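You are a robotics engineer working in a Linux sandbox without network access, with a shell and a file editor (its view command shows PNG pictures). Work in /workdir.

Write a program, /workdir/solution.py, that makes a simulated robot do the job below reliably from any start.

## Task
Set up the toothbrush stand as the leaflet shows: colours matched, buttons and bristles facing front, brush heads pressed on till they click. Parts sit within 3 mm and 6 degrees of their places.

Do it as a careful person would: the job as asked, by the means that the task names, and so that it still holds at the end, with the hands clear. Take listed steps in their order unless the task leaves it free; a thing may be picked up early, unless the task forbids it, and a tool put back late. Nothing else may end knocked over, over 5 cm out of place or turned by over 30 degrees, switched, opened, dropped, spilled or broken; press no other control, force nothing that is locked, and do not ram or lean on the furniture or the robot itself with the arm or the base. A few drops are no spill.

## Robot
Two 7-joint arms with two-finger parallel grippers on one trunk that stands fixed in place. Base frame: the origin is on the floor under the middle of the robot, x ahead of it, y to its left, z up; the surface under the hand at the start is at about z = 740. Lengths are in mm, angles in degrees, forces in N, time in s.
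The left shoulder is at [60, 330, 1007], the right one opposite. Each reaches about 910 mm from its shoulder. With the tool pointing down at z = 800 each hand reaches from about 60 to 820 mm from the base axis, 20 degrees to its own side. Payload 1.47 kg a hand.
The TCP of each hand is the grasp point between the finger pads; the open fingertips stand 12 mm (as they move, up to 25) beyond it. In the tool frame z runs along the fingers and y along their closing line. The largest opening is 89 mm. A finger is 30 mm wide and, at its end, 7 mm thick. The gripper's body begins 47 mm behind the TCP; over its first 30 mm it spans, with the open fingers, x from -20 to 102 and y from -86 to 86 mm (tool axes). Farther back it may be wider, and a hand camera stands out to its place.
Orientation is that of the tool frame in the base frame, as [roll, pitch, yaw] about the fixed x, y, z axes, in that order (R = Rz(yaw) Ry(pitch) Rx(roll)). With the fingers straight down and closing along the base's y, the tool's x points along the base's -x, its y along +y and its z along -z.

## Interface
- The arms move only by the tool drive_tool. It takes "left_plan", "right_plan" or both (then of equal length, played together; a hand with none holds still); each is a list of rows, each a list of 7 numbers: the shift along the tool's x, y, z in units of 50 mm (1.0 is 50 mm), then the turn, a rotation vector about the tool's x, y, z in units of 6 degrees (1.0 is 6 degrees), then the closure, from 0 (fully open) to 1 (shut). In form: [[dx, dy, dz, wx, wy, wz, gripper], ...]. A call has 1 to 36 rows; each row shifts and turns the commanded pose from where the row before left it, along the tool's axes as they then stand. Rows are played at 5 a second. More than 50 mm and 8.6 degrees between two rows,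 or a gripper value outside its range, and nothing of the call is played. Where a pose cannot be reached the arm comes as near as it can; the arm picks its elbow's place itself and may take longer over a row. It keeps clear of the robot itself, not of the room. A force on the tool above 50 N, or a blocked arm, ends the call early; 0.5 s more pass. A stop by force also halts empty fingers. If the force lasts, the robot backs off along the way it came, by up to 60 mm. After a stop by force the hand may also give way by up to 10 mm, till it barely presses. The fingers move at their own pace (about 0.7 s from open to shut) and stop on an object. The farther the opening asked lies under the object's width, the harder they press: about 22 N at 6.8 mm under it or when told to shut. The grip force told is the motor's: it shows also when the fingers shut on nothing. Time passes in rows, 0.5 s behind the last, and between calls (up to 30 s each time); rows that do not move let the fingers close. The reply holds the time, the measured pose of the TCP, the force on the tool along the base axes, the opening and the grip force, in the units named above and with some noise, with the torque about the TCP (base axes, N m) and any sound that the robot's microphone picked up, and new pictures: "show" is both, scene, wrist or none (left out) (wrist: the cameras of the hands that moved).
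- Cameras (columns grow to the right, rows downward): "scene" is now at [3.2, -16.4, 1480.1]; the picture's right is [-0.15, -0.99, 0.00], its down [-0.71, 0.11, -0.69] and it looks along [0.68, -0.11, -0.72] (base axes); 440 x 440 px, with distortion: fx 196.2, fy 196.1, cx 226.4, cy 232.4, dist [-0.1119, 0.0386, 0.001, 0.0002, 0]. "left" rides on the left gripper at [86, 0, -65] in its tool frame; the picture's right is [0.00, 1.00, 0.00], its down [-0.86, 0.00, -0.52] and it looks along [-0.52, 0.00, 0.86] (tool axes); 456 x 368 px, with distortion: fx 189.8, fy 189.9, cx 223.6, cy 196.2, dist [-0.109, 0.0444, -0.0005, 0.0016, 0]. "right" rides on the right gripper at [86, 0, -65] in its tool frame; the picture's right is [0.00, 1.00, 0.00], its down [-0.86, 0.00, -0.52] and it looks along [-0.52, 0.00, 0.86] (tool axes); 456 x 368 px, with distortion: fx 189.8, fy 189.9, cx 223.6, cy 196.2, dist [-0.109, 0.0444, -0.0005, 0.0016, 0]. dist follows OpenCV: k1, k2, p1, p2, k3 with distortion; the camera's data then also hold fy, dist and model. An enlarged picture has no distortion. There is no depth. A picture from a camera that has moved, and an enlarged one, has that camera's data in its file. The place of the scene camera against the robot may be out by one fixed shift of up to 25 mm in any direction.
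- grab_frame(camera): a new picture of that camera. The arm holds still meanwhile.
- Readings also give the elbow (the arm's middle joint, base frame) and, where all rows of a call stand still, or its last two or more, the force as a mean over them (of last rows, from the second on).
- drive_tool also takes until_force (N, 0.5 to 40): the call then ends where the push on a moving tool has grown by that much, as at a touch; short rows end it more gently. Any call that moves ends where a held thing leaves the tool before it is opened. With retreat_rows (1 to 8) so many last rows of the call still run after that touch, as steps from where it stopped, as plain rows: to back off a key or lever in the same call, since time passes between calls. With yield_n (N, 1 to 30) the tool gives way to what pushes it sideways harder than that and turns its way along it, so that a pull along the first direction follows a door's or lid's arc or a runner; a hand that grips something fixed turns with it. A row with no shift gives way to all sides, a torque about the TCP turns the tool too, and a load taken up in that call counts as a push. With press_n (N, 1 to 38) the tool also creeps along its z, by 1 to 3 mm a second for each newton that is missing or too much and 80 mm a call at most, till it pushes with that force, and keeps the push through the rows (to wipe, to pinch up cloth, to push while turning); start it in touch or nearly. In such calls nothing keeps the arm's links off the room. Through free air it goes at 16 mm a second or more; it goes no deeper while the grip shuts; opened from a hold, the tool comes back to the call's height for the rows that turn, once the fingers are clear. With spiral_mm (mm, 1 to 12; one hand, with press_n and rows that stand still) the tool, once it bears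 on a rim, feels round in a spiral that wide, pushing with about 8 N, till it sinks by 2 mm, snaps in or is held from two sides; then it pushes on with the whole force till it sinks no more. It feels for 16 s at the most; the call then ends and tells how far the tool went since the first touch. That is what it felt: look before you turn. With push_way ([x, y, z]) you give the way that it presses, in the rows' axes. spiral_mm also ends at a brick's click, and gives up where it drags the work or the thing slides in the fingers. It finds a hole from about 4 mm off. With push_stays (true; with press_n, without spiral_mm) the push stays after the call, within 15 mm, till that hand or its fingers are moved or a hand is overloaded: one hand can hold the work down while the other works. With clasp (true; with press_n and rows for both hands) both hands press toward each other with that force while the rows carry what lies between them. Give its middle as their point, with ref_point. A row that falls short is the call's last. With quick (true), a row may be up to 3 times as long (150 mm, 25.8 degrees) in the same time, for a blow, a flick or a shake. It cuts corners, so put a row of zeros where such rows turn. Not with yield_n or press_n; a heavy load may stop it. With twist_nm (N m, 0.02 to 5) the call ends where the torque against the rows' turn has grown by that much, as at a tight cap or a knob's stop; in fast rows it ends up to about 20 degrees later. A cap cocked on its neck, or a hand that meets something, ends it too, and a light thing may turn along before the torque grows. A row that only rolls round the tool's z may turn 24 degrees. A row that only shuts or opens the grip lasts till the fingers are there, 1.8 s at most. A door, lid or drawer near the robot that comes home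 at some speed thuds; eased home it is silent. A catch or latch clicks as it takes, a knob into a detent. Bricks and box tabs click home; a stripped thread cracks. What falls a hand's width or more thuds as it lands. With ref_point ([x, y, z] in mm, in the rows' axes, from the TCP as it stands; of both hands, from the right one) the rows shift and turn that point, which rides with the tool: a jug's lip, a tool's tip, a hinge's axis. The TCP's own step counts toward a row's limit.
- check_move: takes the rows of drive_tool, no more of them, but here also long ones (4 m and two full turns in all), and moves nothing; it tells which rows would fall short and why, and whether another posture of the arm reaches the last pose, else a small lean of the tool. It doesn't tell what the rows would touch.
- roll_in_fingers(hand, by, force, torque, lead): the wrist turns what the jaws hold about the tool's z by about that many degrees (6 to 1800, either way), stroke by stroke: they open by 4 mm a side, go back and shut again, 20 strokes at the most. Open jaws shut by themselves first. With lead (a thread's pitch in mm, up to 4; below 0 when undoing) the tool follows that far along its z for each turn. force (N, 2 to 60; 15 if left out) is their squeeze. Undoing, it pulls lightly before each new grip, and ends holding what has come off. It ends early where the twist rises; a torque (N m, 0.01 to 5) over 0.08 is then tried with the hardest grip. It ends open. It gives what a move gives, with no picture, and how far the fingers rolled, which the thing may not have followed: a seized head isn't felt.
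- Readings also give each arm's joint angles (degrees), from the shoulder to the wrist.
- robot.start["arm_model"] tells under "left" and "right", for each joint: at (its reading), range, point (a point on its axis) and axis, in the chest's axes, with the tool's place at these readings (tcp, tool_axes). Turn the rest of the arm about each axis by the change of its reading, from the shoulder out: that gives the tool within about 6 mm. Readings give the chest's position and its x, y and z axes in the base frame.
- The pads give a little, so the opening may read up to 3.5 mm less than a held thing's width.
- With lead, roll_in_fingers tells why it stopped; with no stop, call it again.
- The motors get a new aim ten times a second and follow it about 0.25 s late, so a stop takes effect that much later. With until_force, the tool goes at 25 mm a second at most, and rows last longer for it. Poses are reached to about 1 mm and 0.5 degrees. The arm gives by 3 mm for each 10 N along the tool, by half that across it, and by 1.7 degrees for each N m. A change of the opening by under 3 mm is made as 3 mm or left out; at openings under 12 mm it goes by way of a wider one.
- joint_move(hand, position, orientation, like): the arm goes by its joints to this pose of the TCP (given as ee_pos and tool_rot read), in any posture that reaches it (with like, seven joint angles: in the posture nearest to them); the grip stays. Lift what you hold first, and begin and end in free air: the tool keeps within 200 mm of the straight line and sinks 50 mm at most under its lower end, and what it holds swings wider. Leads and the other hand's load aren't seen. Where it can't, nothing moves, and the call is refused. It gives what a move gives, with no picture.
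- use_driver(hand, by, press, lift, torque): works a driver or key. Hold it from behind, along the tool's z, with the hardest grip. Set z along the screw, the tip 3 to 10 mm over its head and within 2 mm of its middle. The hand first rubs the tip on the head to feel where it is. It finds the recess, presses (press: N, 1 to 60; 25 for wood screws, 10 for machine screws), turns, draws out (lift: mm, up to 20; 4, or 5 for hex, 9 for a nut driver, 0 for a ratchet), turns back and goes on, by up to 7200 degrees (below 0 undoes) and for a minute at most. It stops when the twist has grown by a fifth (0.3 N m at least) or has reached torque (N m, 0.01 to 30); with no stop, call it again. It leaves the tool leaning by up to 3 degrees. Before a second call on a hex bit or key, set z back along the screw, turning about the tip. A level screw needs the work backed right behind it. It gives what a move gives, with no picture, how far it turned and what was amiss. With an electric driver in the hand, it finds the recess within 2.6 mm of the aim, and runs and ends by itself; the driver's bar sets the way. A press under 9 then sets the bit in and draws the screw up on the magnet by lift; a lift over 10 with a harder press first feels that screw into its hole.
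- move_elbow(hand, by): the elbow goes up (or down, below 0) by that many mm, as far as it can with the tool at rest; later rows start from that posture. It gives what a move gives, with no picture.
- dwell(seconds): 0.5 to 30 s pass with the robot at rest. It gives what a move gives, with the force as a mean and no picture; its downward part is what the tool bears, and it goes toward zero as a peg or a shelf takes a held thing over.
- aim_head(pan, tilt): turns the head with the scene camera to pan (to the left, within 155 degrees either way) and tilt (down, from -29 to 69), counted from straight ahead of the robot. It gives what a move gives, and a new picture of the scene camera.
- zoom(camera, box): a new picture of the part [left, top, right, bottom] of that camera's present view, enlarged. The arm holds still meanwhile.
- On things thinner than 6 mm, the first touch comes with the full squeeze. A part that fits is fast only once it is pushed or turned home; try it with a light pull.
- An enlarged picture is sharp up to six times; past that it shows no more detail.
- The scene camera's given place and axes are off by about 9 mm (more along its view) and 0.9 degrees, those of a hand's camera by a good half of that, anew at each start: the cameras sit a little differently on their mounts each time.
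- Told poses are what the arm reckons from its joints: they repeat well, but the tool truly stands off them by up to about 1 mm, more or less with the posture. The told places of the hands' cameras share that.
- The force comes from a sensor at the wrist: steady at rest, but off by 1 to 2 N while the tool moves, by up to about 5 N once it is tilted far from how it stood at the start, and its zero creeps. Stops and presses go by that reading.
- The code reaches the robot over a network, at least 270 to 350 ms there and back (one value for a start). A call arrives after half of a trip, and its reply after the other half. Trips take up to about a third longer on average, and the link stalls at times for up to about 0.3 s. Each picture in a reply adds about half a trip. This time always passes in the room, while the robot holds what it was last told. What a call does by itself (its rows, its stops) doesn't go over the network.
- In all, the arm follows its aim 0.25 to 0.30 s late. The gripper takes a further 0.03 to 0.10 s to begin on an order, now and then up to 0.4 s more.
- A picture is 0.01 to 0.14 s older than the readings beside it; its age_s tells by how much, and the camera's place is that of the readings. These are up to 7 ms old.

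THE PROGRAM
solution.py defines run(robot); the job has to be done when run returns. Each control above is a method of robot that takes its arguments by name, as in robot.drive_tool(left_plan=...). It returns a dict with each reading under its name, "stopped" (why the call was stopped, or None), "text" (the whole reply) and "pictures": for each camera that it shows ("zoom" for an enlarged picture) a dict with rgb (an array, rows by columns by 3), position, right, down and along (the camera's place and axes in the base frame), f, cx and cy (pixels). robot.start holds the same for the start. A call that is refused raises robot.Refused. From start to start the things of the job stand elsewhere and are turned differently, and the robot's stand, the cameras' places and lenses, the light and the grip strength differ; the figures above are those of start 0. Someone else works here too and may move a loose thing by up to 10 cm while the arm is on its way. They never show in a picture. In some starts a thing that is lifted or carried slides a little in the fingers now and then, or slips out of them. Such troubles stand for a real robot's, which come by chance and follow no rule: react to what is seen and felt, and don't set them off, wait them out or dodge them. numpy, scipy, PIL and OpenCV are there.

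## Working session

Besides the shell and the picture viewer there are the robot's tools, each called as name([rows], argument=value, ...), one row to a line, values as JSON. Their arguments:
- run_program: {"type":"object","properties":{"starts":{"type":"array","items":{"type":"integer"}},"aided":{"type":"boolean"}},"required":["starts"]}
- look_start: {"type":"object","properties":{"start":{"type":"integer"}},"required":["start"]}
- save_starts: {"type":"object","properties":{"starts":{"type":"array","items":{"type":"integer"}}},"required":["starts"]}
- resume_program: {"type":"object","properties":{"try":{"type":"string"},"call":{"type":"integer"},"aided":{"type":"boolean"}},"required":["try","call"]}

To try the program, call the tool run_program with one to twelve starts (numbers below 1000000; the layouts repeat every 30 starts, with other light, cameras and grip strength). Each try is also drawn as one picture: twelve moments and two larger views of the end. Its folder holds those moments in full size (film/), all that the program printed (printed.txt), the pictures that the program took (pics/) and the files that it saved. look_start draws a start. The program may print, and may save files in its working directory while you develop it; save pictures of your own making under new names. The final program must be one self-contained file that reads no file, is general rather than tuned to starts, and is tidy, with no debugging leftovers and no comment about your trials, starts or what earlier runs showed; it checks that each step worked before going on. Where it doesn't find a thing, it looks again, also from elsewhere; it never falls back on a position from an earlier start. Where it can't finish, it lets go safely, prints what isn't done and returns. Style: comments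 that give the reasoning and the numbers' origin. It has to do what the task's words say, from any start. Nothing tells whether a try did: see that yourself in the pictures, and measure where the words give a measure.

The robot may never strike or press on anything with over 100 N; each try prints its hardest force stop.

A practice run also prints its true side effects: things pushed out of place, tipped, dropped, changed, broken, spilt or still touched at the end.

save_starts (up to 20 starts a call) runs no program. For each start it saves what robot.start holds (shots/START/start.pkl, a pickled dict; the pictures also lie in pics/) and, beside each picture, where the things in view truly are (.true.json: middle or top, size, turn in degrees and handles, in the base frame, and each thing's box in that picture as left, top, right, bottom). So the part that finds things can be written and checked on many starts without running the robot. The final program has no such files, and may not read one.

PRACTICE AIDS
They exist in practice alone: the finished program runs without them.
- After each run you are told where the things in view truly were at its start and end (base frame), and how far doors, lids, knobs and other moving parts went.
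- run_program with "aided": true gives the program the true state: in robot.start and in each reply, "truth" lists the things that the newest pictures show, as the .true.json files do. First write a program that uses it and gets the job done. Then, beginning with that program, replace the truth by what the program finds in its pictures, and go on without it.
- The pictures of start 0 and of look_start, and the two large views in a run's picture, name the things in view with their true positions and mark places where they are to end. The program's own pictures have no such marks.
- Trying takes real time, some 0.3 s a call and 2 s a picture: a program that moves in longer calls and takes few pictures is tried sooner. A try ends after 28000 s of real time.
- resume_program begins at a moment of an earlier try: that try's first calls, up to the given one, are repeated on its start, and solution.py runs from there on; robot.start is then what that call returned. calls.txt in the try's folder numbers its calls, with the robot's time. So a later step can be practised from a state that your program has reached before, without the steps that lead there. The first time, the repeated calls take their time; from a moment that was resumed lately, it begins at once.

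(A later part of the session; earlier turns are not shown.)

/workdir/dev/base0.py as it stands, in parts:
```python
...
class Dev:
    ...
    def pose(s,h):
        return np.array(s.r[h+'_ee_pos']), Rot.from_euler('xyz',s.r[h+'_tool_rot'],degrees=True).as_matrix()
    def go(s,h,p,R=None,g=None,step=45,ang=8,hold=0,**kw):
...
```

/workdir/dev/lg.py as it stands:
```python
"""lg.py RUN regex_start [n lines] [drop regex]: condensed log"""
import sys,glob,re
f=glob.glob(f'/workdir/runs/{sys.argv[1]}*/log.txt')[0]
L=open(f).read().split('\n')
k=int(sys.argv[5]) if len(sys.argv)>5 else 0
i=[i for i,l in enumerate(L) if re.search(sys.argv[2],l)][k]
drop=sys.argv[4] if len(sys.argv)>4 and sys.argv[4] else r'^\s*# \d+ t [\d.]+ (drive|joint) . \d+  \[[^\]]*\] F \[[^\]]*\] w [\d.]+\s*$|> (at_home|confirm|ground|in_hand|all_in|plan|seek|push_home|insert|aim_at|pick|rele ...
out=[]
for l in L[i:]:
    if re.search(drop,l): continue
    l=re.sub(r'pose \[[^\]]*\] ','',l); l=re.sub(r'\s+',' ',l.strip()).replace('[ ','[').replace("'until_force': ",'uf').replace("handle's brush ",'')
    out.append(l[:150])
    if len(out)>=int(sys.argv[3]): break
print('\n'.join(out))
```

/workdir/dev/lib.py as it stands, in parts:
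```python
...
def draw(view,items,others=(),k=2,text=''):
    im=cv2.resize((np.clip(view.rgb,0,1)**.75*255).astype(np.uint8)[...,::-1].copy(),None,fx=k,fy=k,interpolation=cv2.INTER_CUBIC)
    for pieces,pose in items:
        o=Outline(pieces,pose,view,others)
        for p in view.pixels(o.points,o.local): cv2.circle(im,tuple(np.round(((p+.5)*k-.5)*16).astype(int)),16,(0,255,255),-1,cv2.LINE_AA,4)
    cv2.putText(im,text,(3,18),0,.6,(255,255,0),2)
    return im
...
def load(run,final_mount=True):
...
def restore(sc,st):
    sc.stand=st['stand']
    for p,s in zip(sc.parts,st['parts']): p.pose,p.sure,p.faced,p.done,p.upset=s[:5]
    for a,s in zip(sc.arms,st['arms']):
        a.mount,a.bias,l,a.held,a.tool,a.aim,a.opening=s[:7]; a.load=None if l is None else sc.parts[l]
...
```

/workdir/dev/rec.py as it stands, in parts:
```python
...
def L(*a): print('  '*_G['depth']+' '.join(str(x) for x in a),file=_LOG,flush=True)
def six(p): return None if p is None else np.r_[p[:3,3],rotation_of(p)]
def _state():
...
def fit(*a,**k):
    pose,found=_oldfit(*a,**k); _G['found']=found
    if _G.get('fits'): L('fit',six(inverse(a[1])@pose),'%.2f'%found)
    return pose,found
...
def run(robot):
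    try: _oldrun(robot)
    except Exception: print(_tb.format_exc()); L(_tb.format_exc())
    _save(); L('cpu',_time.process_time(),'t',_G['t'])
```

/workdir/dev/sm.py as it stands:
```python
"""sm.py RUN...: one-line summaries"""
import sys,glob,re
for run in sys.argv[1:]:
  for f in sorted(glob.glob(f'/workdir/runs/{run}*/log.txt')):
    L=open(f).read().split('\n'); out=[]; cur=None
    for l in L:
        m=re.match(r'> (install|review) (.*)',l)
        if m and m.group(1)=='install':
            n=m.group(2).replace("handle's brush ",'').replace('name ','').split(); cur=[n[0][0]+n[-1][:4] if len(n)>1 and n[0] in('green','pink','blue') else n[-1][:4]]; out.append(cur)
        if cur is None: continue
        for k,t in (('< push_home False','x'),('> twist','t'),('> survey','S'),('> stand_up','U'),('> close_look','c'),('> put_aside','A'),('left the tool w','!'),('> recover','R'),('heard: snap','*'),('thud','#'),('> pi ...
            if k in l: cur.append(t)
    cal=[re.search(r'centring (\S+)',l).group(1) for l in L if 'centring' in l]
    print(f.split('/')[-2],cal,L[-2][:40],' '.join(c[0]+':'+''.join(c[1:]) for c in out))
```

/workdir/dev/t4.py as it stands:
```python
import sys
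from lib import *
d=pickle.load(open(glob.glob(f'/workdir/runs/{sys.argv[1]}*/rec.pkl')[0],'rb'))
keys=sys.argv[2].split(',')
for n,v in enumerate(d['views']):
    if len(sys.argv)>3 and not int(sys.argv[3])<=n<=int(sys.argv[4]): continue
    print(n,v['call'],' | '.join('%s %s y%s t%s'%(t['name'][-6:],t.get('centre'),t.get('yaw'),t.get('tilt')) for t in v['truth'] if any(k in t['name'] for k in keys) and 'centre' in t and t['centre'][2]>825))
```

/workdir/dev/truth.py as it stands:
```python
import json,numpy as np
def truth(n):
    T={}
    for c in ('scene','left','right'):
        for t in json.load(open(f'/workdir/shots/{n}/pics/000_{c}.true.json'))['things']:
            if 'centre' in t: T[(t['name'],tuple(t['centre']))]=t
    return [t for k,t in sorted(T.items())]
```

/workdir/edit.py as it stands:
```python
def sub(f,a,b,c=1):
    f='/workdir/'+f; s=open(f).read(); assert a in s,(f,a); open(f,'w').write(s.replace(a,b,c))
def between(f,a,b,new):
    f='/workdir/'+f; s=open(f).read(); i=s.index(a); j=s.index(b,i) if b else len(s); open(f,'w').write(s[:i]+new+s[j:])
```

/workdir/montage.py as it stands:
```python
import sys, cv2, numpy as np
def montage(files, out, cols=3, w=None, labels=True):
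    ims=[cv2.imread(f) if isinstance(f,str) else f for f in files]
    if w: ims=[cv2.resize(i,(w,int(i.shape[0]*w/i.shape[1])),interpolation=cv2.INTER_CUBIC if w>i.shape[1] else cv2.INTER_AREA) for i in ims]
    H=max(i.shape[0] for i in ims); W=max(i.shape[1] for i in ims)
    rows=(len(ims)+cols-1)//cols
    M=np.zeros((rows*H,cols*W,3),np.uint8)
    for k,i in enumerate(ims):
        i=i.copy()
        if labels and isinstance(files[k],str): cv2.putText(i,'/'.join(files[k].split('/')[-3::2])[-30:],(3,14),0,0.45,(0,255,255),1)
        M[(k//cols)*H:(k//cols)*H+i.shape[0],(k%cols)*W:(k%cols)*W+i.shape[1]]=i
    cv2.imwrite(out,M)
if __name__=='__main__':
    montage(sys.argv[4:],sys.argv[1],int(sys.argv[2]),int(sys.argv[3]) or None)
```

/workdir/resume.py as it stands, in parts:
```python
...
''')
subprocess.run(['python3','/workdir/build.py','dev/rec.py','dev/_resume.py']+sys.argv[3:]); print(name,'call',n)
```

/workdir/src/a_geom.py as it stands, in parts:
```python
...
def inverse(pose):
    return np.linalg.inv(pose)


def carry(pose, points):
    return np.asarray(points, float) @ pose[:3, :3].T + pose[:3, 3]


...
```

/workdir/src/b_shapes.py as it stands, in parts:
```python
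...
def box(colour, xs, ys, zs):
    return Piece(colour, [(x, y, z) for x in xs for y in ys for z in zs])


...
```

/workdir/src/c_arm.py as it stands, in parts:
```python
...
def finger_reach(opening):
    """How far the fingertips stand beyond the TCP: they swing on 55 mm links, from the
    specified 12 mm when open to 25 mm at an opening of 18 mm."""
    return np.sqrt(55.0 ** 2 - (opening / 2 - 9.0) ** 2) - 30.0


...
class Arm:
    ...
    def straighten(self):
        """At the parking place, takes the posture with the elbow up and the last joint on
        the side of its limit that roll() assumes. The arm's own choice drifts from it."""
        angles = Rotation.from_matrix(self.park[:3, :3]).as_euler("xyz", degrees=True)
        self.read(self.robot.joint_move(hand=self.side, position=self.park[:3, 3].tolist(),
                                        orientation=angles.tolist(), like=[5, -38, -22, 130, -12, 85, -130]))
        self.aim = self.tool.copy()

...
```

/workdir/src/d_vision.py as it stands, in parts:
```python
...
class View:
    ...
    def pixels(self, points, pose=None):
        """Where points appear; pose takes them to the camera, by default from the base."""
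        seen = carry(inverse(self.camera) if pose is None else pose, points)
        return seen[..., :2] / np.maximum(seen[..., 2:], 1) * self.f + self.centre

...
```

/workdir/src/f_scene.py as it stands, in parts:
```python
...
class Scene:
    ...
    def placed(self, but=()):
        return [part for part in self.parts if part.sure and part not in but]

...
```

```bash
cd /workdir; python3 - <<'E'
from edit import *
sub('dev/rec.py',"def six(p)","""import builtins as _bi
def print(*a,**k):
    if 'file' in k: return _bi.print(*a,**k)
    L('PRINT',*a)
    if str(a[0]).startswith(('Not done','The tooth')): _bi.print(*a)
def six(p)""")
sub('dev/rec.py',"except Exception: print(_tb.format_exc()); L(_tb.format_exc())","except Exception as e: _bi.print(repr(e)); L(_tb.format_exc())")
E
python3 dev/sm.py 018; grep -h "< calibrate" runs/018*/log.txt | sed 's/  */ /g' | cut -c1-190; python3 dev/lg.py 018_start0 'install green hood' 400 | grep -E "in_hand|uf3.0.*row [0-9]$|^fit|install" | cut -c1-120 | head -24
```

```text
018_start0 ['1.96', '-0.63'] cpu 93.016112539 t 1885.8 pan:RSp tube:p time:pRSUpUp~cRSp beak:p ghand:p phand:p bhand:p gring:pxxxxxxxxxRAp pring:pxxx bring:pxxx ghead:pxxxx*t phead:p*t bhead:pxx*t ghood:SRpxxxxxxxxxRA~p phood:SRpxxxxxxxxxRA~pxxxxxxx bhood:pxxxxxxxxxRApxxxxxxxxxRApxxxxxx
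018_start1 ['1.62', '-0.48'] cpu 54.10833485 t 720.0 pan:pRS~p~RA~S~R~R~pRSS~R~Rpxxxx tube:pxx time:~p beak:SRp ghand:~p phand:p bhand:pRSR
018_start2 ['1.02', '-1.11'] cpu 167.320234216 t 1377.8 pan:p tube:p time:~p beak:p ghand:p phand:p bhand:pRSptpt gring:pxxxxxxxxxRAp pring:p bring:p ghead:p*t phead:~p*t bhead:pt#RSURURURURURURUR ghood:pxxxxxxxx~ phood:pxxxxxxxx bhead:URURURURURURURUR bhead:URURURURURURURUR bhead:URURURURURURURUR bhead:URURURURURURURUR bhead:URURURURURURURURR~~
018_start4 ['-0.01', '0.13'] cpu 45.317754908 t 383.6 pan:RRRRRRRR tube:p time:~p beak:p ghand:pRSSSSSS
< calibrate None mount [-0.83 -2.56 -8.51 -0.01 0.23 0.12] bias [0. 0. 0. 0. 0. 0.] stand [575.89 -33.24 781. 0. -0.01 0.14] centring 1.96 cpu 1.1
< calibrate None mount [-1.63 -0.75 5.71 0.02 0.22 -0.45] bias [0.63 1.15 0.03 0. 0. 0.15] stand [575.89 -33.24 781. 0. -0.01 0.14] centring -0.63 cpu 1.3
< calibrate None mount [ 5.11 4.53 -4.99 0.26 -0.38 -0.25] bias [0. 0. 0. 0. 0. 0.] stand [474.65 -34.17 781. -0. -0. -0.06] centring 1.62 cpu 1.2
< calibrate None mount [-2.08 -1.76 1.07 -0.46 -0.06 0.14] bias [-1.62 2.57 0.01 -0. 0. -0.13] stand [474.65 -34.17 781. -0. -0. -0.06] centring -0.48 cpu 1.3
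< calibrate None mount [ 4.88 -0.84 1.8 0.39 -0.02 0.01] bias [0. 0. 0. 0. 0. 0.] stand [476.11 -34.51 781. -0. -0. 0.04] centring 1.02 cpu 1.2
< calibrate None mount [-5.62 -5.8 0.76 0.53 0.35 0.39] bias [ 1.33 0.82 -0.03 0. -0. 0.08] stand [476.11 -34.51 781. -0. -0. 0.04] centring -1.11 cpu 1.3
< calibrate None mount [-1.7 -2.23 8.96 0.22 -0. 0.12] bias [0. 0. 0. 0. 0. 0.] stand [426.65 -35.88 781. 0. -0.01 0.02] centring -0.01 cpu 1.2
< calibrate None mount [-4.72 -0.11 -0.6 -0.13 0. -0.15] bias [-0.63 -1.06 0.01 -0.01 0. 0.02] stand [426.65 -35.88 781. 0. -0.01 0.02] centring 0.13 cpu 1.3
> install green hood
fit [-3.55 11.2 -0.4 -0. -0. 2.71] 0.91
fit [1.8 10.2 -0.08 -0. 0. 1.47] 0.78
fit [0.33 -0. 0.93 0. 0. -1.55] 1.00
fit [0.32 0.01 -2.37 -0. -0.14 -0.01] 0.80
< in_hand None held [-4.41 0.02 34.28 178.22 -0.49 24.81] mine-true [-1.66 -1.71 -2.87] dyaw 1.3 tilt 1
fit [0.23 0.07 0. -0.06 0. 0.02] 0.97
# 644 t 1183.5 drive l 21 {uf3.0} [567. -104.7 1001.5] F [-0.5 -0.2 0.4] w 16.3 stopped in row 5
fit [0.3 0. 0.4 -0.01 -0.8 -0. ] 0.77
< in_hand None held [-4. 0.02 33.98 178.39 -0.49 23.56] mine-true [-1.12 -1.33 -2.29] dyaw 0.7 tilt 1
fit [-0.03 -0.02 -0. -0.04 0. 0. ] 0.97
# 650 t 1191.6 drive l 26 {uf3.0} [568.5 -103.7 1001.7] F [-0.3 -0.4 0.4] w 16.3 stopped in row 9
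# 651 t 1193.4 drive l 22 {uf3.0} [567.8 -104.1 1001.6] F [-0.2 -0.2 0.4] w 16.3 stopped in row 5
# 657 t 1202.9 drive l 22 {uf3.0} [566.6 -103.7 1001.8] F [-0.2 -0.1 0.9] w 16.3 stopped in row 5
# 662 t 1210.3 drive l 26 {uf3.0} [567. -103.5 1001.8] F [0.1 -0.1 0.2] w 16.3 stopped in row 9
# 663 t 1212.2 drive l 22 {uf3.0} [567.1 -103.1 1001.8] F [-0.2 -0.4 0.5] w 16.3 stopped in row 5
# 668 t 1219.6 drive l 26 {uf3.0} [567.3 -104.9 1001.8] F [-0.4 -0.1 0.5] w 16.3 stopped in row 9
# 669 t 1221.4 drive l 22 {uf3.0} [567.6 -104.7 1001.8] F [-0.2 -0.3 0.9] w 16.3 stopped in row 5
fit [0.04 0.01 0.21 -0. -0.18 -0. ] 0.77
< in_hand None held [-3.91 0.01 33.79 178.42 -0.48 23.28] mine-true [-1.61 -2.18 -2.46] dyaw 0.2 tilt 2
fit [-0.06 -0.08 -0. -0.01 0.01 0. ] 0.97
# 676 t 1231.4 drive l 22 {uf3.0} [568.5 -104.4 1001.6] F [-0.2 -0.3 0.8] w 16.3 stopped in row 5
# 681 t 1238.8 drive l 26 {uf3.0} [565.5 -104. 1001.9] F [0. -0.1 0.2] w 16.3 stopped in row 8
# 682 t 1240.7 drive l 22 {uf3.0} [565.8 -104.2 1001.9] F [-0.3 -0.3 0.4] w 16.3 stopped in row 5
```

```bash
cd /workdir/dev; cat > t7.py <<'E'
import sys
from lib import *
ims=[]
for run in sys.argv[1:]:
    sc,V,d=load(run)
    for v in V[:18]:
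        r=d['views'][v.n]
        if not 12<r['opening']<20 or v.arm.load: continue
        if r['state']['arms'][int(r['side']=='left')][2] is not None: continue
        half,tip=r['opening']/2,finger_reach(r['opening']); v.fingers=[]
        pads=[box("dark",(-14,14),(side*half,side*60),(-30,tip-1)) for side in(-1,1)]
        pose,found=fit(pads,v.tool,[v],(2,2,2,.01,.01,.01),3,about=v.tool)
        print(run,v.n,r['side'],r['opening'],six(inverse(v.tool)@pose),found)
        f=f'/tmp/{run}_{v.n}.png'; cv2.imwrite(f,draw(v,[(pads,pose)],k=1)); ims.append(f)
import subprocess; subprocess.run(['python3','/workdir/montage.py','/workdir/tmp/t.png','3','440']+ims)
E
python3 t7.py 018_start0 018_start1 018_start2
```

```text
018_start0 15 right 16.0 [ 0.77 -0.63  0.51  0.    0.   -0.  ] 0.6586277843708379
018_start1 6 left 15.6 [ 0.73  1.62 -0.61 -0.    0.    0.  ] 0.7198079607490748
018_start1 15 right 15.6 [ 0.5  -0.48  0.21  0.    0.   -0.  ] 0.6953774759775823
018_start2 6 left 15.6 [1.05 1.02 0.57 0.   0.   0.  ] 0.6741706691412304
018_start2 15 right 15.6 [ 1.32 -1.11 -0.6  -0.    0.    0.  ] 0.6779661016949152
```

View /workdir/tmp/t.png

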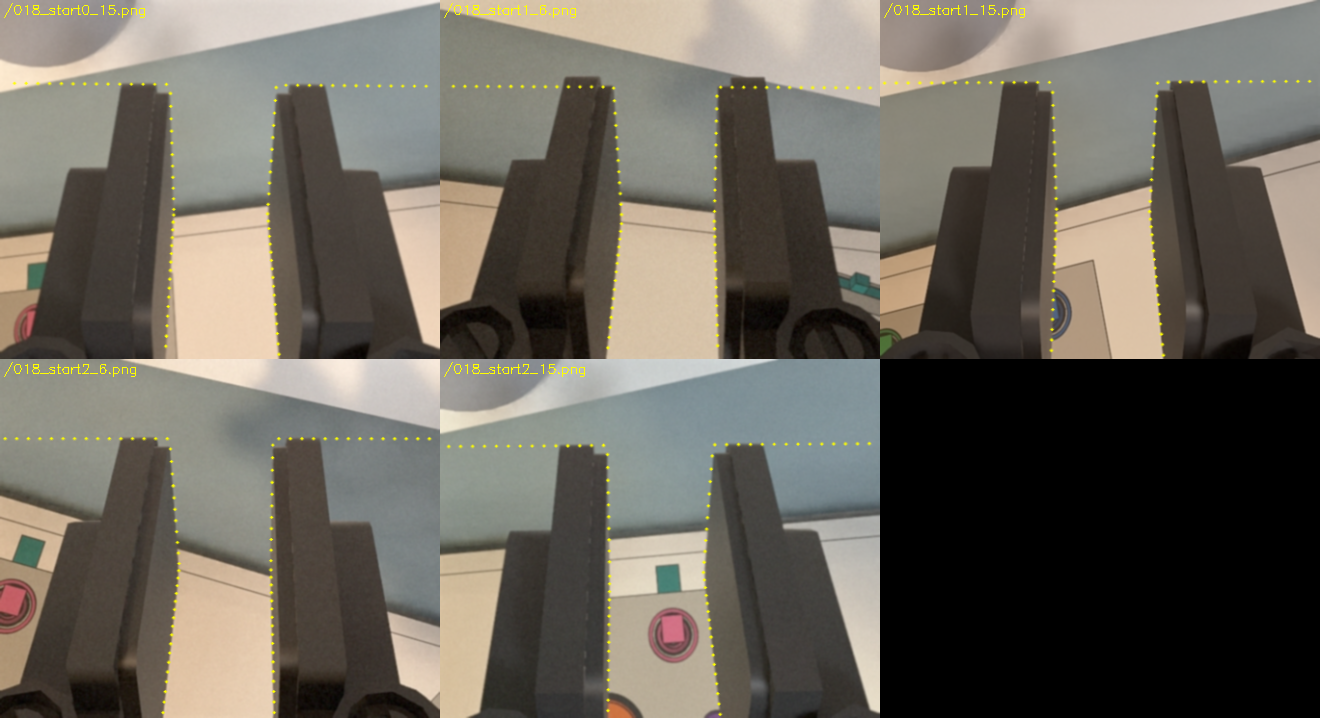

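```bash
cd /workdir; grep -B4 "^ *view 6 " runs/018_start0/log.txt | sed 's/  */ /g' | cut -c1-120;  python3 dev/lg.py 018_start2 'install green hood' 200 | grep -E "in_hand|uf3.0|^fit|install|confirm|view|uf4" | awk '/uf3/{printf "%s %s %s %s| ", $8,$9,$10,$11; next} {print substr($0,1,125)}' | head -34; python3 dev/t4.py 018_start2 head,hood 2>/dev/null | sed -n 1,0p
```

```text
 view 4 call 19
 # 21 t 41.3 drive l 6 [614.2 -34.7 884. ] F [-0.4 -0.1 0.3] w 88.7 
 view 5 call 22
 # 23 t 44.6 drive l 2 [614. -34.3 883.8] F [-0.2 0.1 0. ] w 15.6 
 view 6 call 24
> install green hood
view 98 call 513
view 99 call 516
fit [3.4 -6.74 1.25 0. 0. -0.51] 1.00
< confirm True yaw 179.8 mine-true [0.01 1.27 -0.15] dyaw -179.2 tilt 0
view 100 call 520
fit [0.08 0.04 0. -0. -0. -0.28] 1.00
< confirm True yaw 179.3 mine-true [0.33 1.18 0.4 ] dyaw -179.7 tilt 0
# 522 t 939.4 drive l 8 {uf4} [437. 348.6 776.5] F [0. 0.7 0.6] w 30.8
view 101 call 526
fit [0.13 -0. 0.56 -0.03 -0.03 0.01] 0.87
< in_hand None held [-0.76 -0.03 32.24 0.24 179.87 0.21] mine-true [-0.83 -0.97 -0.43] dyaw -179.7 tilt 1
fit [0.41 -0.29 -0. -0.01 0.01 0.01] 0.81
{uf3.0} [472.8 -104.7 1001.6]| {uf3.0} [472.4 -105. 1001.5]| view 102 call 533
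fit [0.38 -0. 0.25 -0.01 -0.53 0. ] 0.86
< in_hand None held [-1.13 -0.03 31.98 0.25 179.34 0.22] mine-true [-0.66 -1.62 -0.68] dyaw -179.7 tilt 1
fit [0.1 0.09 0. 0. 0.01 0.03] 0.82
{uf3.0} [474.3 -104.9 1001.6]| {uf3.0} [474.7 -105.1 1001.6]| {uf3.0} [472. -104.8 1001.5]| {uf3.0} [472.8 -105.1 1001.7]| {uf3.0} [473.5 -104.1 1001.6]| {uf3.0} [473.2 -104. 1001.6]| {uf3.0} [473.4 -105.4 1001.6]| {uf3.0} [473.4 -105.5 1001.6]| view 103 call 558
fit [0.1 -0. 0.02 -0.01 -0.15 0. ] 0.86
< in_hand None held [-1.23 -0.03 31.96 0.25 179.19 0.23] mine-true [-1.21 -1.37 -0.28] dyaw -179.5 tilt 0
fit [-0.31 -0.18 0. 0.01 0.01 0.05] 0.90
{uf3.0} [474.9 -104.8 1001.5]| {uf3.0} [475.1 -105.2 1001.5]| {uf3.0} [471.3 -105.8 1001.4]| {uf3.0} [471.5 -105.7 1001.4]| {uf3.0} [473.2 -103.8 1001.4]| {uf3.0} [472.8 -104. 1001.4]| {uf3.0} [473.4 -106.7 979.7]| view 104 call 583
fit [-0.27 -0.24 0.05 0. -0.01 -0.43] 1.00
< confirm True yaw 178.3 mine-true [-0.8 0.04 -0.82] dyaw 179.3 tilt 0
< install None cpu 4.9
> review pink handle
view 105 call 588
fit [-0.1 0.26 0.77 -0.08 -0.02 -0.37] 0.95
< confirm True yaw -0.1 mine-true [0.35 -0.4 -0.73] dyaw -0.1 tilt 0
fit [-0.11 0.26 0.05 -0.08 -0.03 -0.01] 0.95
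< confirm True yaw -0.2 mine-true [0.33 -0.4 -0.68] dyaw -0.2 tilt 0
> install pink hood
view 106 call 593
view 107 call 596
0 6 
```

```bash
cd /workdir/dev; cat > t8.py <<'E'
import sys
from lib import *
ims=[]
for arg in sys.argv[1:]:
    run,ns=arg.split(':'); sc,V,d=load(run)
    for n in map(int,ns.split(',')):
        v=V[n]; r=d['views'][n]; restore(sc,d['views'][n+1]['state'])
        half,tip=r['opening']/2,finger_reach(r['opening']); v.fingers=[]
        pads=[box("dark",(-14,14),(side*half,side*(half+7)),(0,tip-1)) for side in(-1,1)]
        items=[(pads,v.tool)]+[(p.pieces,p.pose) for p in sc.placed()]
        if v.arm.load: items.append((v.arm.load.pieces,v.tool@v.arm.held))
        im=draw(v,items,k=2); c=v.pixels(carry(v.tool,[(15,0,tip)]))[0]*2; s=v.f/110*2
        im=im[max(int(c[1]-22*s),0):int(c[1]+22*s),max(int(c[0]-22*s),0):int(c[0]+22*s)]
        f=f'/tmp/{run}_{v.n}.png'; cv2.imwrite(f,im); ims.append(f)
import subprocess; subprocess.run(['python3','/workdir/montage.py','/workdir/tmp/t.png','3','460']+ims)
E
python3 lg.py 018_start2 'install green name' 30 | grep -E "view|in_hand|^fit"; python3 t8.py 018_start2:100,101,102
```

```text
view 60 call 267
view 61 call 270
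fit [-0.3 0.8 2.76 0. 0. 0. ] 0.97
view 62 call 276
fit [0.02 0.33 1.66 0.07 -0. 0. ] 0.40
fit [-0.05 0.36 6.54 0.14 0. 0. ] 0.43
fit [0.1 -0.01 -6.68 -0.01 -0.03 -0. ] 0.27
fit [0.01 -0.02 -0.82 -0.02 -0.01 -0. ] 0.24
fit [1.5 0.05 2.88 -0.02 -6.72 -0.01] 0.50
fit [-0.1 0.21 3.52 0.04 -2.52 0. ] 0.35
fit [0.78 0.04 -3.55 0.01 -3.96 -0.01] 0.25
fit [2.45 0.02 -6.38 0. -4.64 -0.01] 0.25
< in_hand None held [2.3 -0.05 23.74 178.44 0.02 -22.72] mine-true [0.99 -1.35 0.88] dyaw -2.0 tilt 1
fit [-0.55 0.52 0. 0.01 -0. -0. ] 0.89
view 63 call 283
fit [0.2 0.06 -0.53 -0.01 -1.41 -0. ] 0.50
fit [-0.06 0.06 4.28 0. -1.29 -0. ] 0.50
fit [-0.29 0.04 1.63 0.03 1.07 0. ] 0.13
fit [-0.57 -0.01 3.4 -0.01 0.9 -0. ] 0.23
fit [-0.48 0.08 1.45 -0. 5.46 0. ] 0.55
fit [0.68 0.04 1.42 -0.01 -8.37 -0. ] 0.53
fit [0.58 -0.02 6.08 -0. -1.16 -0. ] 0.10
fit [1.1 -0. -2.76 -0. -1.74 -0. ] 0.21
```

View /workdir/tmp/t.png

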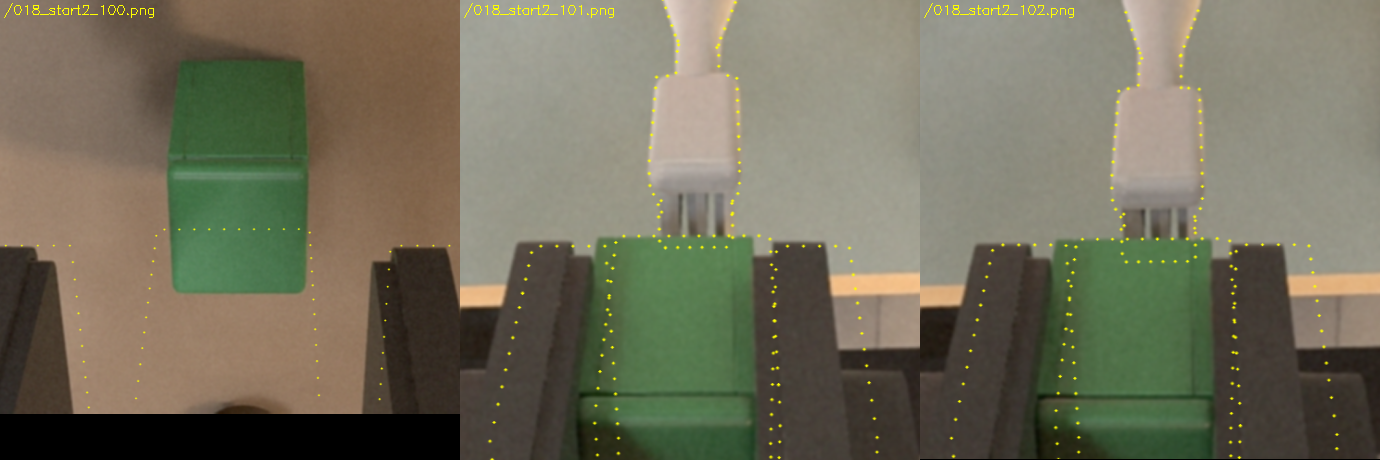

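```bash
cd /workdir/dev; cat > t9.py <<'E'
import sys
from lib import *
sc,V,d=load(sys.argv[1])
for n in map(int,sys.argv[2].split(',')):
    v=V[n]; r=d['views'][n]
    half,tip=r['opening']/2,finger_reach(r['opening']); v.fingers=[]
    pads=[box("dark",(-14,14),(side*half,side*60),(-30,tip-1)) for side in(-1,1)]
    pose,found=fit(pads,v.tool,[v],(2,2,2,.01,.01,.01),3,about=v.tool)
    print(n,r['side'],r['opening'],'cam in tool',six(inverse(v.tool)@v.told),'pads',six(inverse(v.tool)@pose)[:3],'%.2f'%found,'f %.0f c'%v.f,v.centre,v.size)
E
python3 t9.py 018_start2 5,6,7,55,61,62,99,100,101,102,104
```

```text
5 left 88.9 cam in tool [ 87.12   0.68 -64.75 -24.35 -24.34  87.49] pads [1.19 0.48 0.66] 0.44 f 254 c [225.7 281. ] [456 373]
6 left 15.6 cam in tool [ 87.11   1.25 -65.26 -24.33 -24.39  87.58] pads [1.05 1.02 0.57] 0.67 f 770 c [263.  -33.9] [456 373]
7 left 88.4 cam in tool [ 86.84  -0.31 -65.5  -24.4  -24.36  87.6 ] pads [0. 0. 0.] 0.00 f 290 c [210.2 300.3] [456 373]
55 left 40.0 cam in tool [ 86.77  -0.31 -65.51 -24.37 -24.34  87.46] pads [0. 0. 0.] 0.00 f 655 c [242.6 303.9] [456 373]
61 left 32.8 cam in tool [ 85.43  -1.94 -65.2  -24.41 -24.39  87.58] pads [ 0.15 -2.02 -0.35] 0.29 f 1110 c [270.3  31.1] [456 373]
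62 left 17.6 cam in tool [ 84.98  -1.59 -65.   -24.43 -24.33  87.56] pads [-1.9  -1.69  1.85] 0.49 f 782 c [262.4  38. ] [456 373]
99 left 30.8 cam in tool [ 85.51  -2.25 -64.9  -24.41 -24.34  87.57] pads [ 0.08 -2.3   0.26] 0.27 f 939 c [267.2  97.6] [456 373]
100 left 30.8 cam in tool [ 85.31  -1.69 -65.05 -24.47 -24.38  87.52] pads [-0.19 -1.71  0.01] 0.27 f 938 c [262.6  93.9] [456 373]
101 left 16.5 cam in tool [ 85.76  -1.79 -64.61 -24.48 -24.42  87.55] pads [ 0.21 -1.96  0.35] 0.55 f 621 c [259.6  43.7] [456 373]
102 left 16.5 cam in tool [ 85.59  -1.91 -65.16 -24.43 -24.39  87.61] pads [-1.11 -2.18 -0.65] 0.49 f 624 c [259.9  38.4] [456 373]
104 left 30.4 cam in tool [ 85.42  -1.86 -65.02 -24.47 -24.39  87.59] pads [-0.02 -1.9  -0.1 ] 0.28 f 934 c [266.   88.7] [456 373]
```

```bash
cd /workdir; cat runs/018_start2/pics/024_zoom.json | tr -d ' \n'; echo; grep -n "zoom\|'r'" dev/base0.py | head; grep -l "zoom" runs/00*/printed.txt | head -3; python3 - <<'E'
import pickle,numpy as np
from scipy.spatial.transform import Rotation as R
np.set_printoptions(precision=2,suppress=True)
import glob
S=pickle.load(open(sorted(glob.glob('/workdir/runs/00*_start4/shots.pkl'))[0],'rb'))
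for s in S[:40:3]:
    r=s['r']; h=s['hand']; p=s['pic']
    Rm=R.from_euler('xyz',r[h+'_tool_rot'],degrees=True).as_matrix()
    d=np.array(p['position'])-r[h+'_ee_pos']-Rm@[86,0,-65]
    print(h,s['tag'],r[h+'_ee_pos'],r[h+'_tool_rot'],d,p['rgb'].shape,list(r.keys())[:3],r['text'][:30].replace('\n','|'))
E
```

```text
32:    def zoom(s,h,P,span,tag=''):
38:        try: z=s.robot.zoom(camera=h,box=[float(v) for v in uv.ravel()])
41:        pic=z['pictures']['zoom']; print('zoom',tag,uv.ravel().round(),z['text'],pic['rgb'].shape)
runs/004_start4/printed.txt
runs/005_start4/printed.txt
runs/006_start4/printed.txtcat: runs/018_start2/pics/024_zoom.json: No such file or directory
Traceback (most recent call last):
  File "<stdin>", line 10, in <module>
KeyError: 'text'
```

```bash
cd /workdir; grep "zoom" runs/005_start4/printed.txt | head -2 | cut -c1-500; ls runs/018_start2/pics | head -8; python3 - <<'E'
import pickle,numpy as np
from scipy.spatial.transform import Rotation as R
np.set_printoptions(precision=2,suppress=True)
import glob
for run in ('018_start2','018_start0','018_start1'):
  d=pickle.load(open(f'/workdir/runs/{run}/rec.pkl','rb'))
  print(run)
  for n,v in list(enumerate(d['views']))[:110:7]:
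    st=v['state']['arms'][int(v['side']=='left')]
    told=np.linalg.inv(v['bias'])@v['tool']@np.linalg.inv(st[7]); p=v['pic']
    dd=np.array(p['position'])-told[:3,3]-told[:3,:3]@[86,0,-65]
    print(' ',n,v['side'][0],told[:3,3].round(),'%4.0f'%np.degrees(np.arctan2(-told[0,1],told[1,1])),dd)
print({k:v for k,v in p.items() if k!='rgb'})
E
```

```text
zoom cal [118.  81. 331. 252.] 2.02 times; it has an f, cx and cy of its own (373, 456, 3)
zoom cal [121.  76. 335. 249.] 2.00 times; it has an f, cx and cy of its own (373, 456, 3)
000_left.json
000_left.png
000_right.json
000_right.png
000_scene.json
000_scene.png
008_zoom.json
008_zoom.png
018_start2
  0 r [ 420.  -60. 1100.]  -10 [-0.88 -0.85 -0.6 ]
  7 l [ 451.  249. 1014.]   20 [-1.03  0.38  0.5 ]
  14 r [542. -44. 878.]  -15 [-0.87 -0.8  -0.4 ]
  21 l [348. -36. 775.]    0 [-1.22  0.96 -0.2 ]
  28 r [ 447. -355.  873.]   75 [-0.72 -1.39 -0.65]
  35 l [579. 337. 945.]   34 [-0.91  0.81 -0.05]
  42 l [472. -36. 908.]  -10 [-1.05  0.92  0.05]
  49 l [ 461.   31. 1013.]   20 [-1.09  0.21  0.1 ]
  56 r [476.  37. 960.]  -50 [-0.67 -0.88 -0.4 ]
  63 l [ 479. -107.  953.]  151 [-0.62  0.57 -0.17]
  70 l [ 478. -107.  941.]   61 [-1.15  0.96 -0.35]
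  77 l [478.  37. 954.]   74 [-1.08  0.56 -0.1 ]
  84 l [451. -35. 990.]    0 [-1.28  0.72  0.4 ]
  91 l [506. 341. 859.]  177 [-0.88  0.78  0.55]
  98 l [439. 342. 946.] -180 [-0.33  0.59  0.2 ]
  105 l [412. -36. 976.]   -0 [-0.75  0.89  0.02]
018_start0
  0 r [ 420.  -59. 1101.]  -10 [-1.86 -0.78 -1.  ]
  7 l [ 551.  250. 1013.]   20 [-0.91  1.07  0.7 ]
  14 r [642. -42. 877.]  -15 [-1.03 -0.69 -0.35]
  21 r [ 470. -319. 1014.]  -20 [-1.35 -0.38 -0.75]
  28 r [ 633. -292.  945.] -144 [-0.92 -0.08 -0.49]
  35 r [ 512.    6. 1014.] -110 [-1.09 -0.29 -0.85]
  42 r [439. -50. 872.]   90 [-0.95 -0.47 -1.33]
  49 r [ 500.  -42. 1014.]  160 [-0.64 -0.45 -0.55]
  56 r [638. -89. 870.]  -45 [-0.91 -0.61 -0.9 ]
  63 l [672. 181. 945.]   11 [-0.87  1.12  0.25]
  70 l [574.  41. 910.] -161 [-0.22  1.42  0.85]
  77 l [ 575. -104.  954.]  151 [-0.19  0.93 -0.04]
  84 l [475. 339. 945.]   90 [-0.76  0.99  0.05]
  91 l [578.  40. 955.]   76 [-0.71  1.22 -0.05]
  98 l [ 571. -103. 1002.] -180 [-0.25  1.4   0.19]
  105 l [552.  37. 990.]    0 [-0.94  1.    0.25]
018_start1
  0 r [ 419.  -61. 1102.]  -10 [-0.16 -0.87 -0.7 ]
  7 l [ 450.  249. 1014.]   20 [-1.63  0.32  0.25]
  14 r [540. -42. 878.]  -15 [-0.38 -1.81 -1.15]
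  21 r [ 385. -326. 1013.]  -35 [-0.24 -0.75 -1.05]
  28 r [ 401. -345. 1013.]  160 [ 0.28 -1.36 -0.85]
  35 l [ 310. -344.  803.]    7 [-1.36  0.32  0.72]
  42 r [542.  50. 904.]   89 [-0.18 -1.69 -0.35]
  49 r [ 482. -381. 1014.]  -35 [-0.27 -2.05 -0.5 ]
  56 l [558. 341. 946.]   38 [-1.5   0.14  0.1 ]
  63 l [472. -35. 908.]  -10 [-1.94  0.42 -0.18]
  70 l [ 461.   32. 1014.]   20 [-1.87  0.18 -0.1 ]
{'position': array([ 378.7,    2.4, 1078.7]), 'right': array([-0.34,  0.94, -0.  ]), 'down': array([0.8 , 0.3 , 0.52]), 'along': array([ 0.49,  0.18, -0.86]), 'f': 295.8, 'cx': 207.8, 'cy': 303.2, 'age_s': 0.032}
```

```bash
cd /workdir/dev; for r in 018_start0 018_start1 018_start2 018_start4; do python3 t9.py $r 6,15 | awk -F'[][]' '{split($2,a," "); split($4,b," "); printf "%.2f %.2f %.2f | ", b[1]-a[1]+86, b[2]-a[2], b[3]-a[3]-65}'; echo; done; python3 lg.py 018_start4 'install drip' 8; python3 lg.py 018_start1 'install drip' 48 | cut -c1-135
```

```text
0.16 0.38 0.71 | -0.43 0.41 -0.14 | 
-0.79 0.64 -0.46 | 0.54 0.84 -0.38 | 
-0.06 -0.23 0.83 | 0.52 0.04 -1.40 | 
-0.34 0.88 1.71 | 0.71 -0.03 -0.82 | 
> install drip pan
< at_home False off seat [-21.79 -289.27 -8.32 -0.01 -0.01 -179.89] | off home [-21.79 -289.27 -8.32 -0.01 -0.01 -179.89]
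> recover
< at_home False off seat [-21.79 -289.27 -8.32 -0.01 -0.01 -179.89] | off home [-21.79 -289.27 -8.32 -0.01 -0.01 -179.89]
> recover
< at_home False off seat [-21.79 -289.27 -8.32 -0.01 -0.01 -179.89] | off home [-21.79 -289.27 -8.32 -0.01 -0.01 -179.89]
> recover
< at_home False off seat [-21.79 -289.27 -8.32 -0.01 -0.01 -179.89] | off home [-21.79 -289.27 -8.32 -0.01 -0.01 -179.89]
> install drip pan
< at_home False off seat [-50.13 -298.41 -7.76 -0. 0. -173.37] | off home [-50.13 -298.41 -7.76 -0. 0. -173.37]
view 19 call 66
view 20 call 69
fit [0.82 2.55 3.5 0. -0. -0.64] 0.78
< confirm True yaw -174.1 mine-true [17.77 0.91 -1.96] dyaw 178.9 tilt 0
# 71 t 149.5 drive r 5 {uf4} [415.1 -333.7 770.8] F [0.1 -0.1 -0.1] w 32.0
> recover
> find drip pan
> survey -78.98 -299.23 0
view 21 call 78
view 22 call 81
view 23 call 84
fit [0.21 -0.06 0.14 -0. 0. -0.2 ] 0.96
< confirm True yaw 152.8 mine-true [-2.22 0.39 1.9 ] dyaw -0.2 tilt 0
fit [-0.41 -0.11 0.52 0. -0.01 0. ] 0.80
< confirm True yaw -0.0 mine-true [-1.97 1.05 -0.61] dyaw 79.0 tilt 0
fit [-0.44 0.25 0.29 -0.01 -0.01 -0. ] 0.97
< confirm True yaw 0.0 mine-true [-2.77 1.61 -0.42] dyaw -7.0 tilt 0
< seek True yaw 6.6 mine-true [-2.58 0.74 -4.92] dyaw -0.4 tilt 0 cpu 2.7
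< survey None cpu 3.1
< find None cpu 3.1
< at_home False off seat [-108.77 -305.42 -7.22 0. 0. 6.66] | off home [-108.77 -305.42 -7.22 0. 0. 6.66]
# 87 check: left hand would fall short: row 23 (row 23: the arm is stretched; short by 5.0 mm and 0.0 degrees; no clear posture reaches
> straighten left
view 24 call 92
view 25 call 95
fit [2.53 0.38 3.15 0.01 0. 0.39] 0.64
< confirm True yaw 7.0 mine-true [-0.12 1.54 -1.77] dyaw -0.0 tilt 0
# 97 t 200.3 drive l 6 {uf4} [312.1 -344.7 772.1] F [-0.6 -0.2 0.6] w 32.4
# 99 check: left hand would fall short: row 3, 4, 5, 6, 7, 8, 9, 10 (row 3: joint 4 at its end (1 is at the shoulder); short by 39.0 mm
> straighten left
# 100 t 204.1 drive l 24 [312.7 -343.1 797.2] F [-0.6 -0.3 -0.3] w 18.0 left hand out of reach, approached as far as the arm can: row 2
< straighten RAISED Setback('the arm fell short')
> recover
> put_aside left
> set_down left
# 102 check: left hand would fall short: row 3, 4, 5, 6, 7, 8, 9, 10 (row 3: joint 4 at its end (1 is at the shoulder); short by 37.0 m
> straighten left
# 103 t 207.4 drive l 24 [312.2 -342.2 797.6] F [-0.5 -0.4 -0.6] w 18.0 left hand out of reach, approached as far as the arm can: row 2
< straighten RAISED Setback('the arm fell short')
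< set_down RAISED Setback('the arm fell short')
< put_aside RAISED Setback('the arm fell short')
# 105 t 212.1 drive l 10 [312.2 -340.8 929.5] F [-0.4 0. 0.2] w 34.0 left hand out of reach, approached as far as the arm can: row 10 (
> find drip pan
> survey -90.00 -303.67 0
view 26 call 109
view 27 call 112
```

```bash
cd /workdir/dev; python3 lg.py 018_start1 'install blue handle' 34 | cut -c1-125; echo; python3 lg.py 018_start4 'install green handle' 60 | grep -v "confirm True\|^fit" | cut -c1-125 | head -24; echo; python3 lg.py 018_start2 'install blue handle.s' 26 '> (at_home|confirm|ground|in_hand|all_in|plan|seek|push_home|insert|aim_at|pick|release|approach)|< (ground|all_in|approach True|plan|pick|aim_at|push_home True)'| cut -c1-135
```

```text
> install blue handle
< at_home False off seat [84.05 225.48 -18.51 0. 0. -17.68] | off home [84.05 225.48 -18.51 0. 0. -17.68]
view 66 call 365
view 67 call 368
fit [0.01 0.18 -0.41 0. -0. -1.93] 0.72
< confirm True yaw -20.3 mine-true [-1.31 1.09 0.08] dyaw -0.3 tilt 0
# 370 t 673.1 drive l 19 {uf4} [564.2 261.1 859. ] F [-0.2 0. 1.2] w 39.6
view 68 call 374
fit [-0.14 0.63 0.44 0.25 0.05 -1.04] 0.36
fit [-0.26 0.49 -0.74 0.21 0.12 -1.37] 0.25
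fit [-0.21 0.51 -2.6 0.2 0.09 -1.23] 0.28
fit [-0.34 0.53 -0.64 0.21 0.14 -1.12] 0.31
fit [2.18 1.94 1.38 1.14 -1.35 -1.46] 0.34
fit [-3.99 -2.58 0.13 -1.54 2.23 -1.84] 0.23
fit [6.2 4.32 -2. 2.2 -3.13 -1.37] 0.33
fit [0.03 -0.14 -0.73 -0.11 -0.09 -1.55] 0.29
< in_hand None held [-0.18 0.18 115.2 46.57 -173.85 0.16] mine-true [-2.03 0.1 -0.3 ] dyaw 0.1 tilt 0
fit [-0.44 0.27 0.01 -0. -0. 0.02] 0.95
# 378 t 688.1 drive l 23 {uf4.0} [477.6 36.6 878.1] F [-0.2 0.1 1.2] w 26.0 stopped in row 23
view 69 call 381
fit [-0.1 0.33 0.44 -0.16 -0.07 -0.76] 0.57
< confirm False yaw -0.7 mine-true [-2.57 0.11 -0.1 ] dyaw -0.7 tilt 0
< release RAISED Setback('it did not stay')
> recover
> find blue handle
> survey -0.51 71.81 0
view 70 call 386
view 71 call 389
view 72 call 392
fit [0.2 0.62 -0.02 -0. 0. -0. ] 0.63
< confirm True yaw -0.0 mine-true [-0.44 1.6 0.2 ] dyaw -5.0 tilt 0
fit [0.61 0.06 0.71 0. -0. -4.15] 0.67
< confirm True yaw 2.1 mine-true [-0.45 0.59 1.36] dyaw -2.9 tilt 0
fit [-0.34 -0.38 -0.5 -0. -0. -0.63] 0.90

> install green handle
< at_home False off seat [88.62 441.85 -17.66 -0.01 -0. 29.77] | off home [88.62 441.85 -17.66 -0.01 -0. 29.77]
view 31 call 147
view 32 call 150
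# 152 t 276.4 drive l 20 {uf4} [515. 335.1 860.2] F [0.1 0. -0.1] w 39.5
# 155 t 280.3 drive l 24 [480.5 335.1 944.9] F [-0.1 -0.1 -0.1] w 0.0 stopped in row 5 (left hand): the held thing left the t
> recover
> find green handle
> survey 20.00 370.78 0
view 33 call 161
view 34 call 164
view 35 call 167
< confirm False yaw 87.8 mine-true [1.1 -0.04 -0.11] dyaw -0.2 tilt 0
< seek False yaw 30.5 mine-true [-16.69 24.8 83.71] dyaw -0.5 tilt 26
< seek False yaw 87.8 mine-true [1.1 -0.04 -0.11] dyaw -0.2 tilt 0
< seek False yaw 30.5 mine-true [-16.69 24.8 83.71] dyaw -0.5 tilt 26
< seek False yaw 87.8 mine-true [1.1 -0.04 -0.11] dyaw -0.2 tilt 0
> survey -10 290 0
view 36 call 170
view 37 call 173
view 38 call 176
< seek False yaw 30.5 mine-true [-16.69 24.8 83.71] dyaw -0.5 tilt 26
< seek False yaw 87.8 mine-true [1.1 -0.04 -0.11] dyaw -0.2 tilt 0
< seek False yaw 30.5 mine-true [-16.69 24.8 83.71] dyaw -0.5 tilt 26

> install blue head
< at_home False off seat [29.79 302.64 -154.12 0.02 -0. -2.74] | off home [31.43 302.56 -153.89 -0. -0. -3.06]
# 459 t 800.5 drive l 27 [505.6 341. 944.8] F [-0.1 0.1 0.5] w 24.9
view 90 call 460
# 462 t 803.2 drive l 5 [506. 341.1 858.9] F [0. 0.2 0.3] w 24.9
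view 91 call 463
fit [-1.45 5.46 0.87 -0. -0. 1.15] 0.96
< confirm True yaw -1.8 mine-true [0.48 1.46 0.86] dyaw -0.8 tilt 0
# 464 t 805.1 drive l 1 [504.1 346.4 854. ] F [0.1 0.4 0.4] w 24.9
# 465 t 807.9 drive l 10 {uf4} [504.1 346.6 817.1] F [-0.1 0.3 0.5] w 24.9
# 466 t 809.5 drive l 2 [504. 346.3 817.3] F [-0.1 -0.8 0.8] w 10.8
# 468 t 816.2 drive l 12 [475.1 37.7 1003.1] F [0. 0.4 0.4] w 10.8
view 92 call 469
fit [-0.04 0.09 -1.62 0.09 0.03 -0. ] 0.39
fit [-0.01 0.5 -0.52 0.34 0.01 0.01] 0.42
fit [0.06 0.43 1.02 0.28 -0.05 0. ] 0.38
fit [-0.07 0.16 0.91 0.11 0.03 0.01] 0.28
fit [2.95 0.35 0.39 0.24 -2.86 -0.02] 0.46
fit [5.54 0.73 -2.78 0.51 -4.97 0.04] 0.47
fit [0.15 0.14 2.08 0.13 0.09 -0. ] 0.38
fit [3.31 0.85 2.36 0.56 -3.13 0.05] 0.50
< in_hand None held [12.59 -0.78 73.67 -178.55 0.03 17.16] mine-true [4.02 -1.35 -1.67] dyaw -0.0 tilt 1
fit [-0.56 -0.22 0. -0.02 0.01 -0. ] 0.58
# 470 t 818.3 drive l 2 [478.1 38.8 1000.7] F [-0.2 0.4 0.3] w 10.8
# 471 t 819.3 drive l 1 [478. 38.8 996.9] F [-0.1 0.4 0.5] w 10.8
# 472 t 820.3 drive l 1 [478. 37.7 994. ] F [-0.2 0.5 0.5] w 10.8
```

```bash
cd /workdir/dev; python3 - <<'E'
from lib import *
import subprocess
fs=[]
for run,ns in (('018_start1',[68,69]),('018_start4',[33,34]),('018_start2',[92,93])):
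    sc,V,d=load(run)
    for n in ns:
        v=V[n]; f=f'/tmp/{run[-1]}_{n}.png'; cv2.imwrite(f,draw(v,[],k=1)); fs.append(f)
subprocess.run(['python3','/workdir/montage.py','/workdir/tmp/t.png','3','500']+fs)
E
python3 lg.py 018_start2 '# 472 t' 14 '> (at_home|confirm|ground|in_hand|all_in|plan|seek|push_home|insert|aim_at|pick|release|approach)|< (ground|all_in|approach True|plan|pick|aim_at|push_home True)'| cut -c1-135
```

```text
# 472 t 820.3 drive l 1 [478. 37.7 994. ] F [-0.2 0.5 0.5] w 10.8
# 473 t 826.0 drive l 24 {uf3.0} [478.2 37.6 972.1] F [-0.2 0.4 0.8] w 10.8 stopped in row 24
> click left blue head
# 474 t 831.5 drive l 35 {uf14} [478.5 37.5 972.2] F [-0.2 0.2 1.6] w 10.8 stopped in row 23
# 475 t 837.2 drive l 35 {uf19} [478.8 37. 972.1] F [-0.1 0.5 1.7] w 10.8 stopped in row 25
# 476 t 842.9 drive l 35 {uf25} [480. 34.9 971.2] F [-0.3 0.7 2.4] w 10.8 stopped in row 25
> twist left blue head
# 477 t 844.0 drive l 1 [479.9 35. 971.2] F [-0.4 0.7 2.3] w 10.8
# 478 t 845.4 drive l 2 [480.7 34.9 970.8] F [-0.1 0.6 0.2] w 24.9 heard: thud
# 479 t 846.9 drive l 3 [480.5 34.7 1014.1] F [0. 0.7 0.4] w 24.9
view 93 call 480
fit [-0. 0. 0.1 0. -0. 0.66] 0.02
< confirm False yaw 0.1 mine-true [2.82 67.75 -1.64] dyaw -0.9 tilt 0
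< release RAISED Setback('it did not stay')
```

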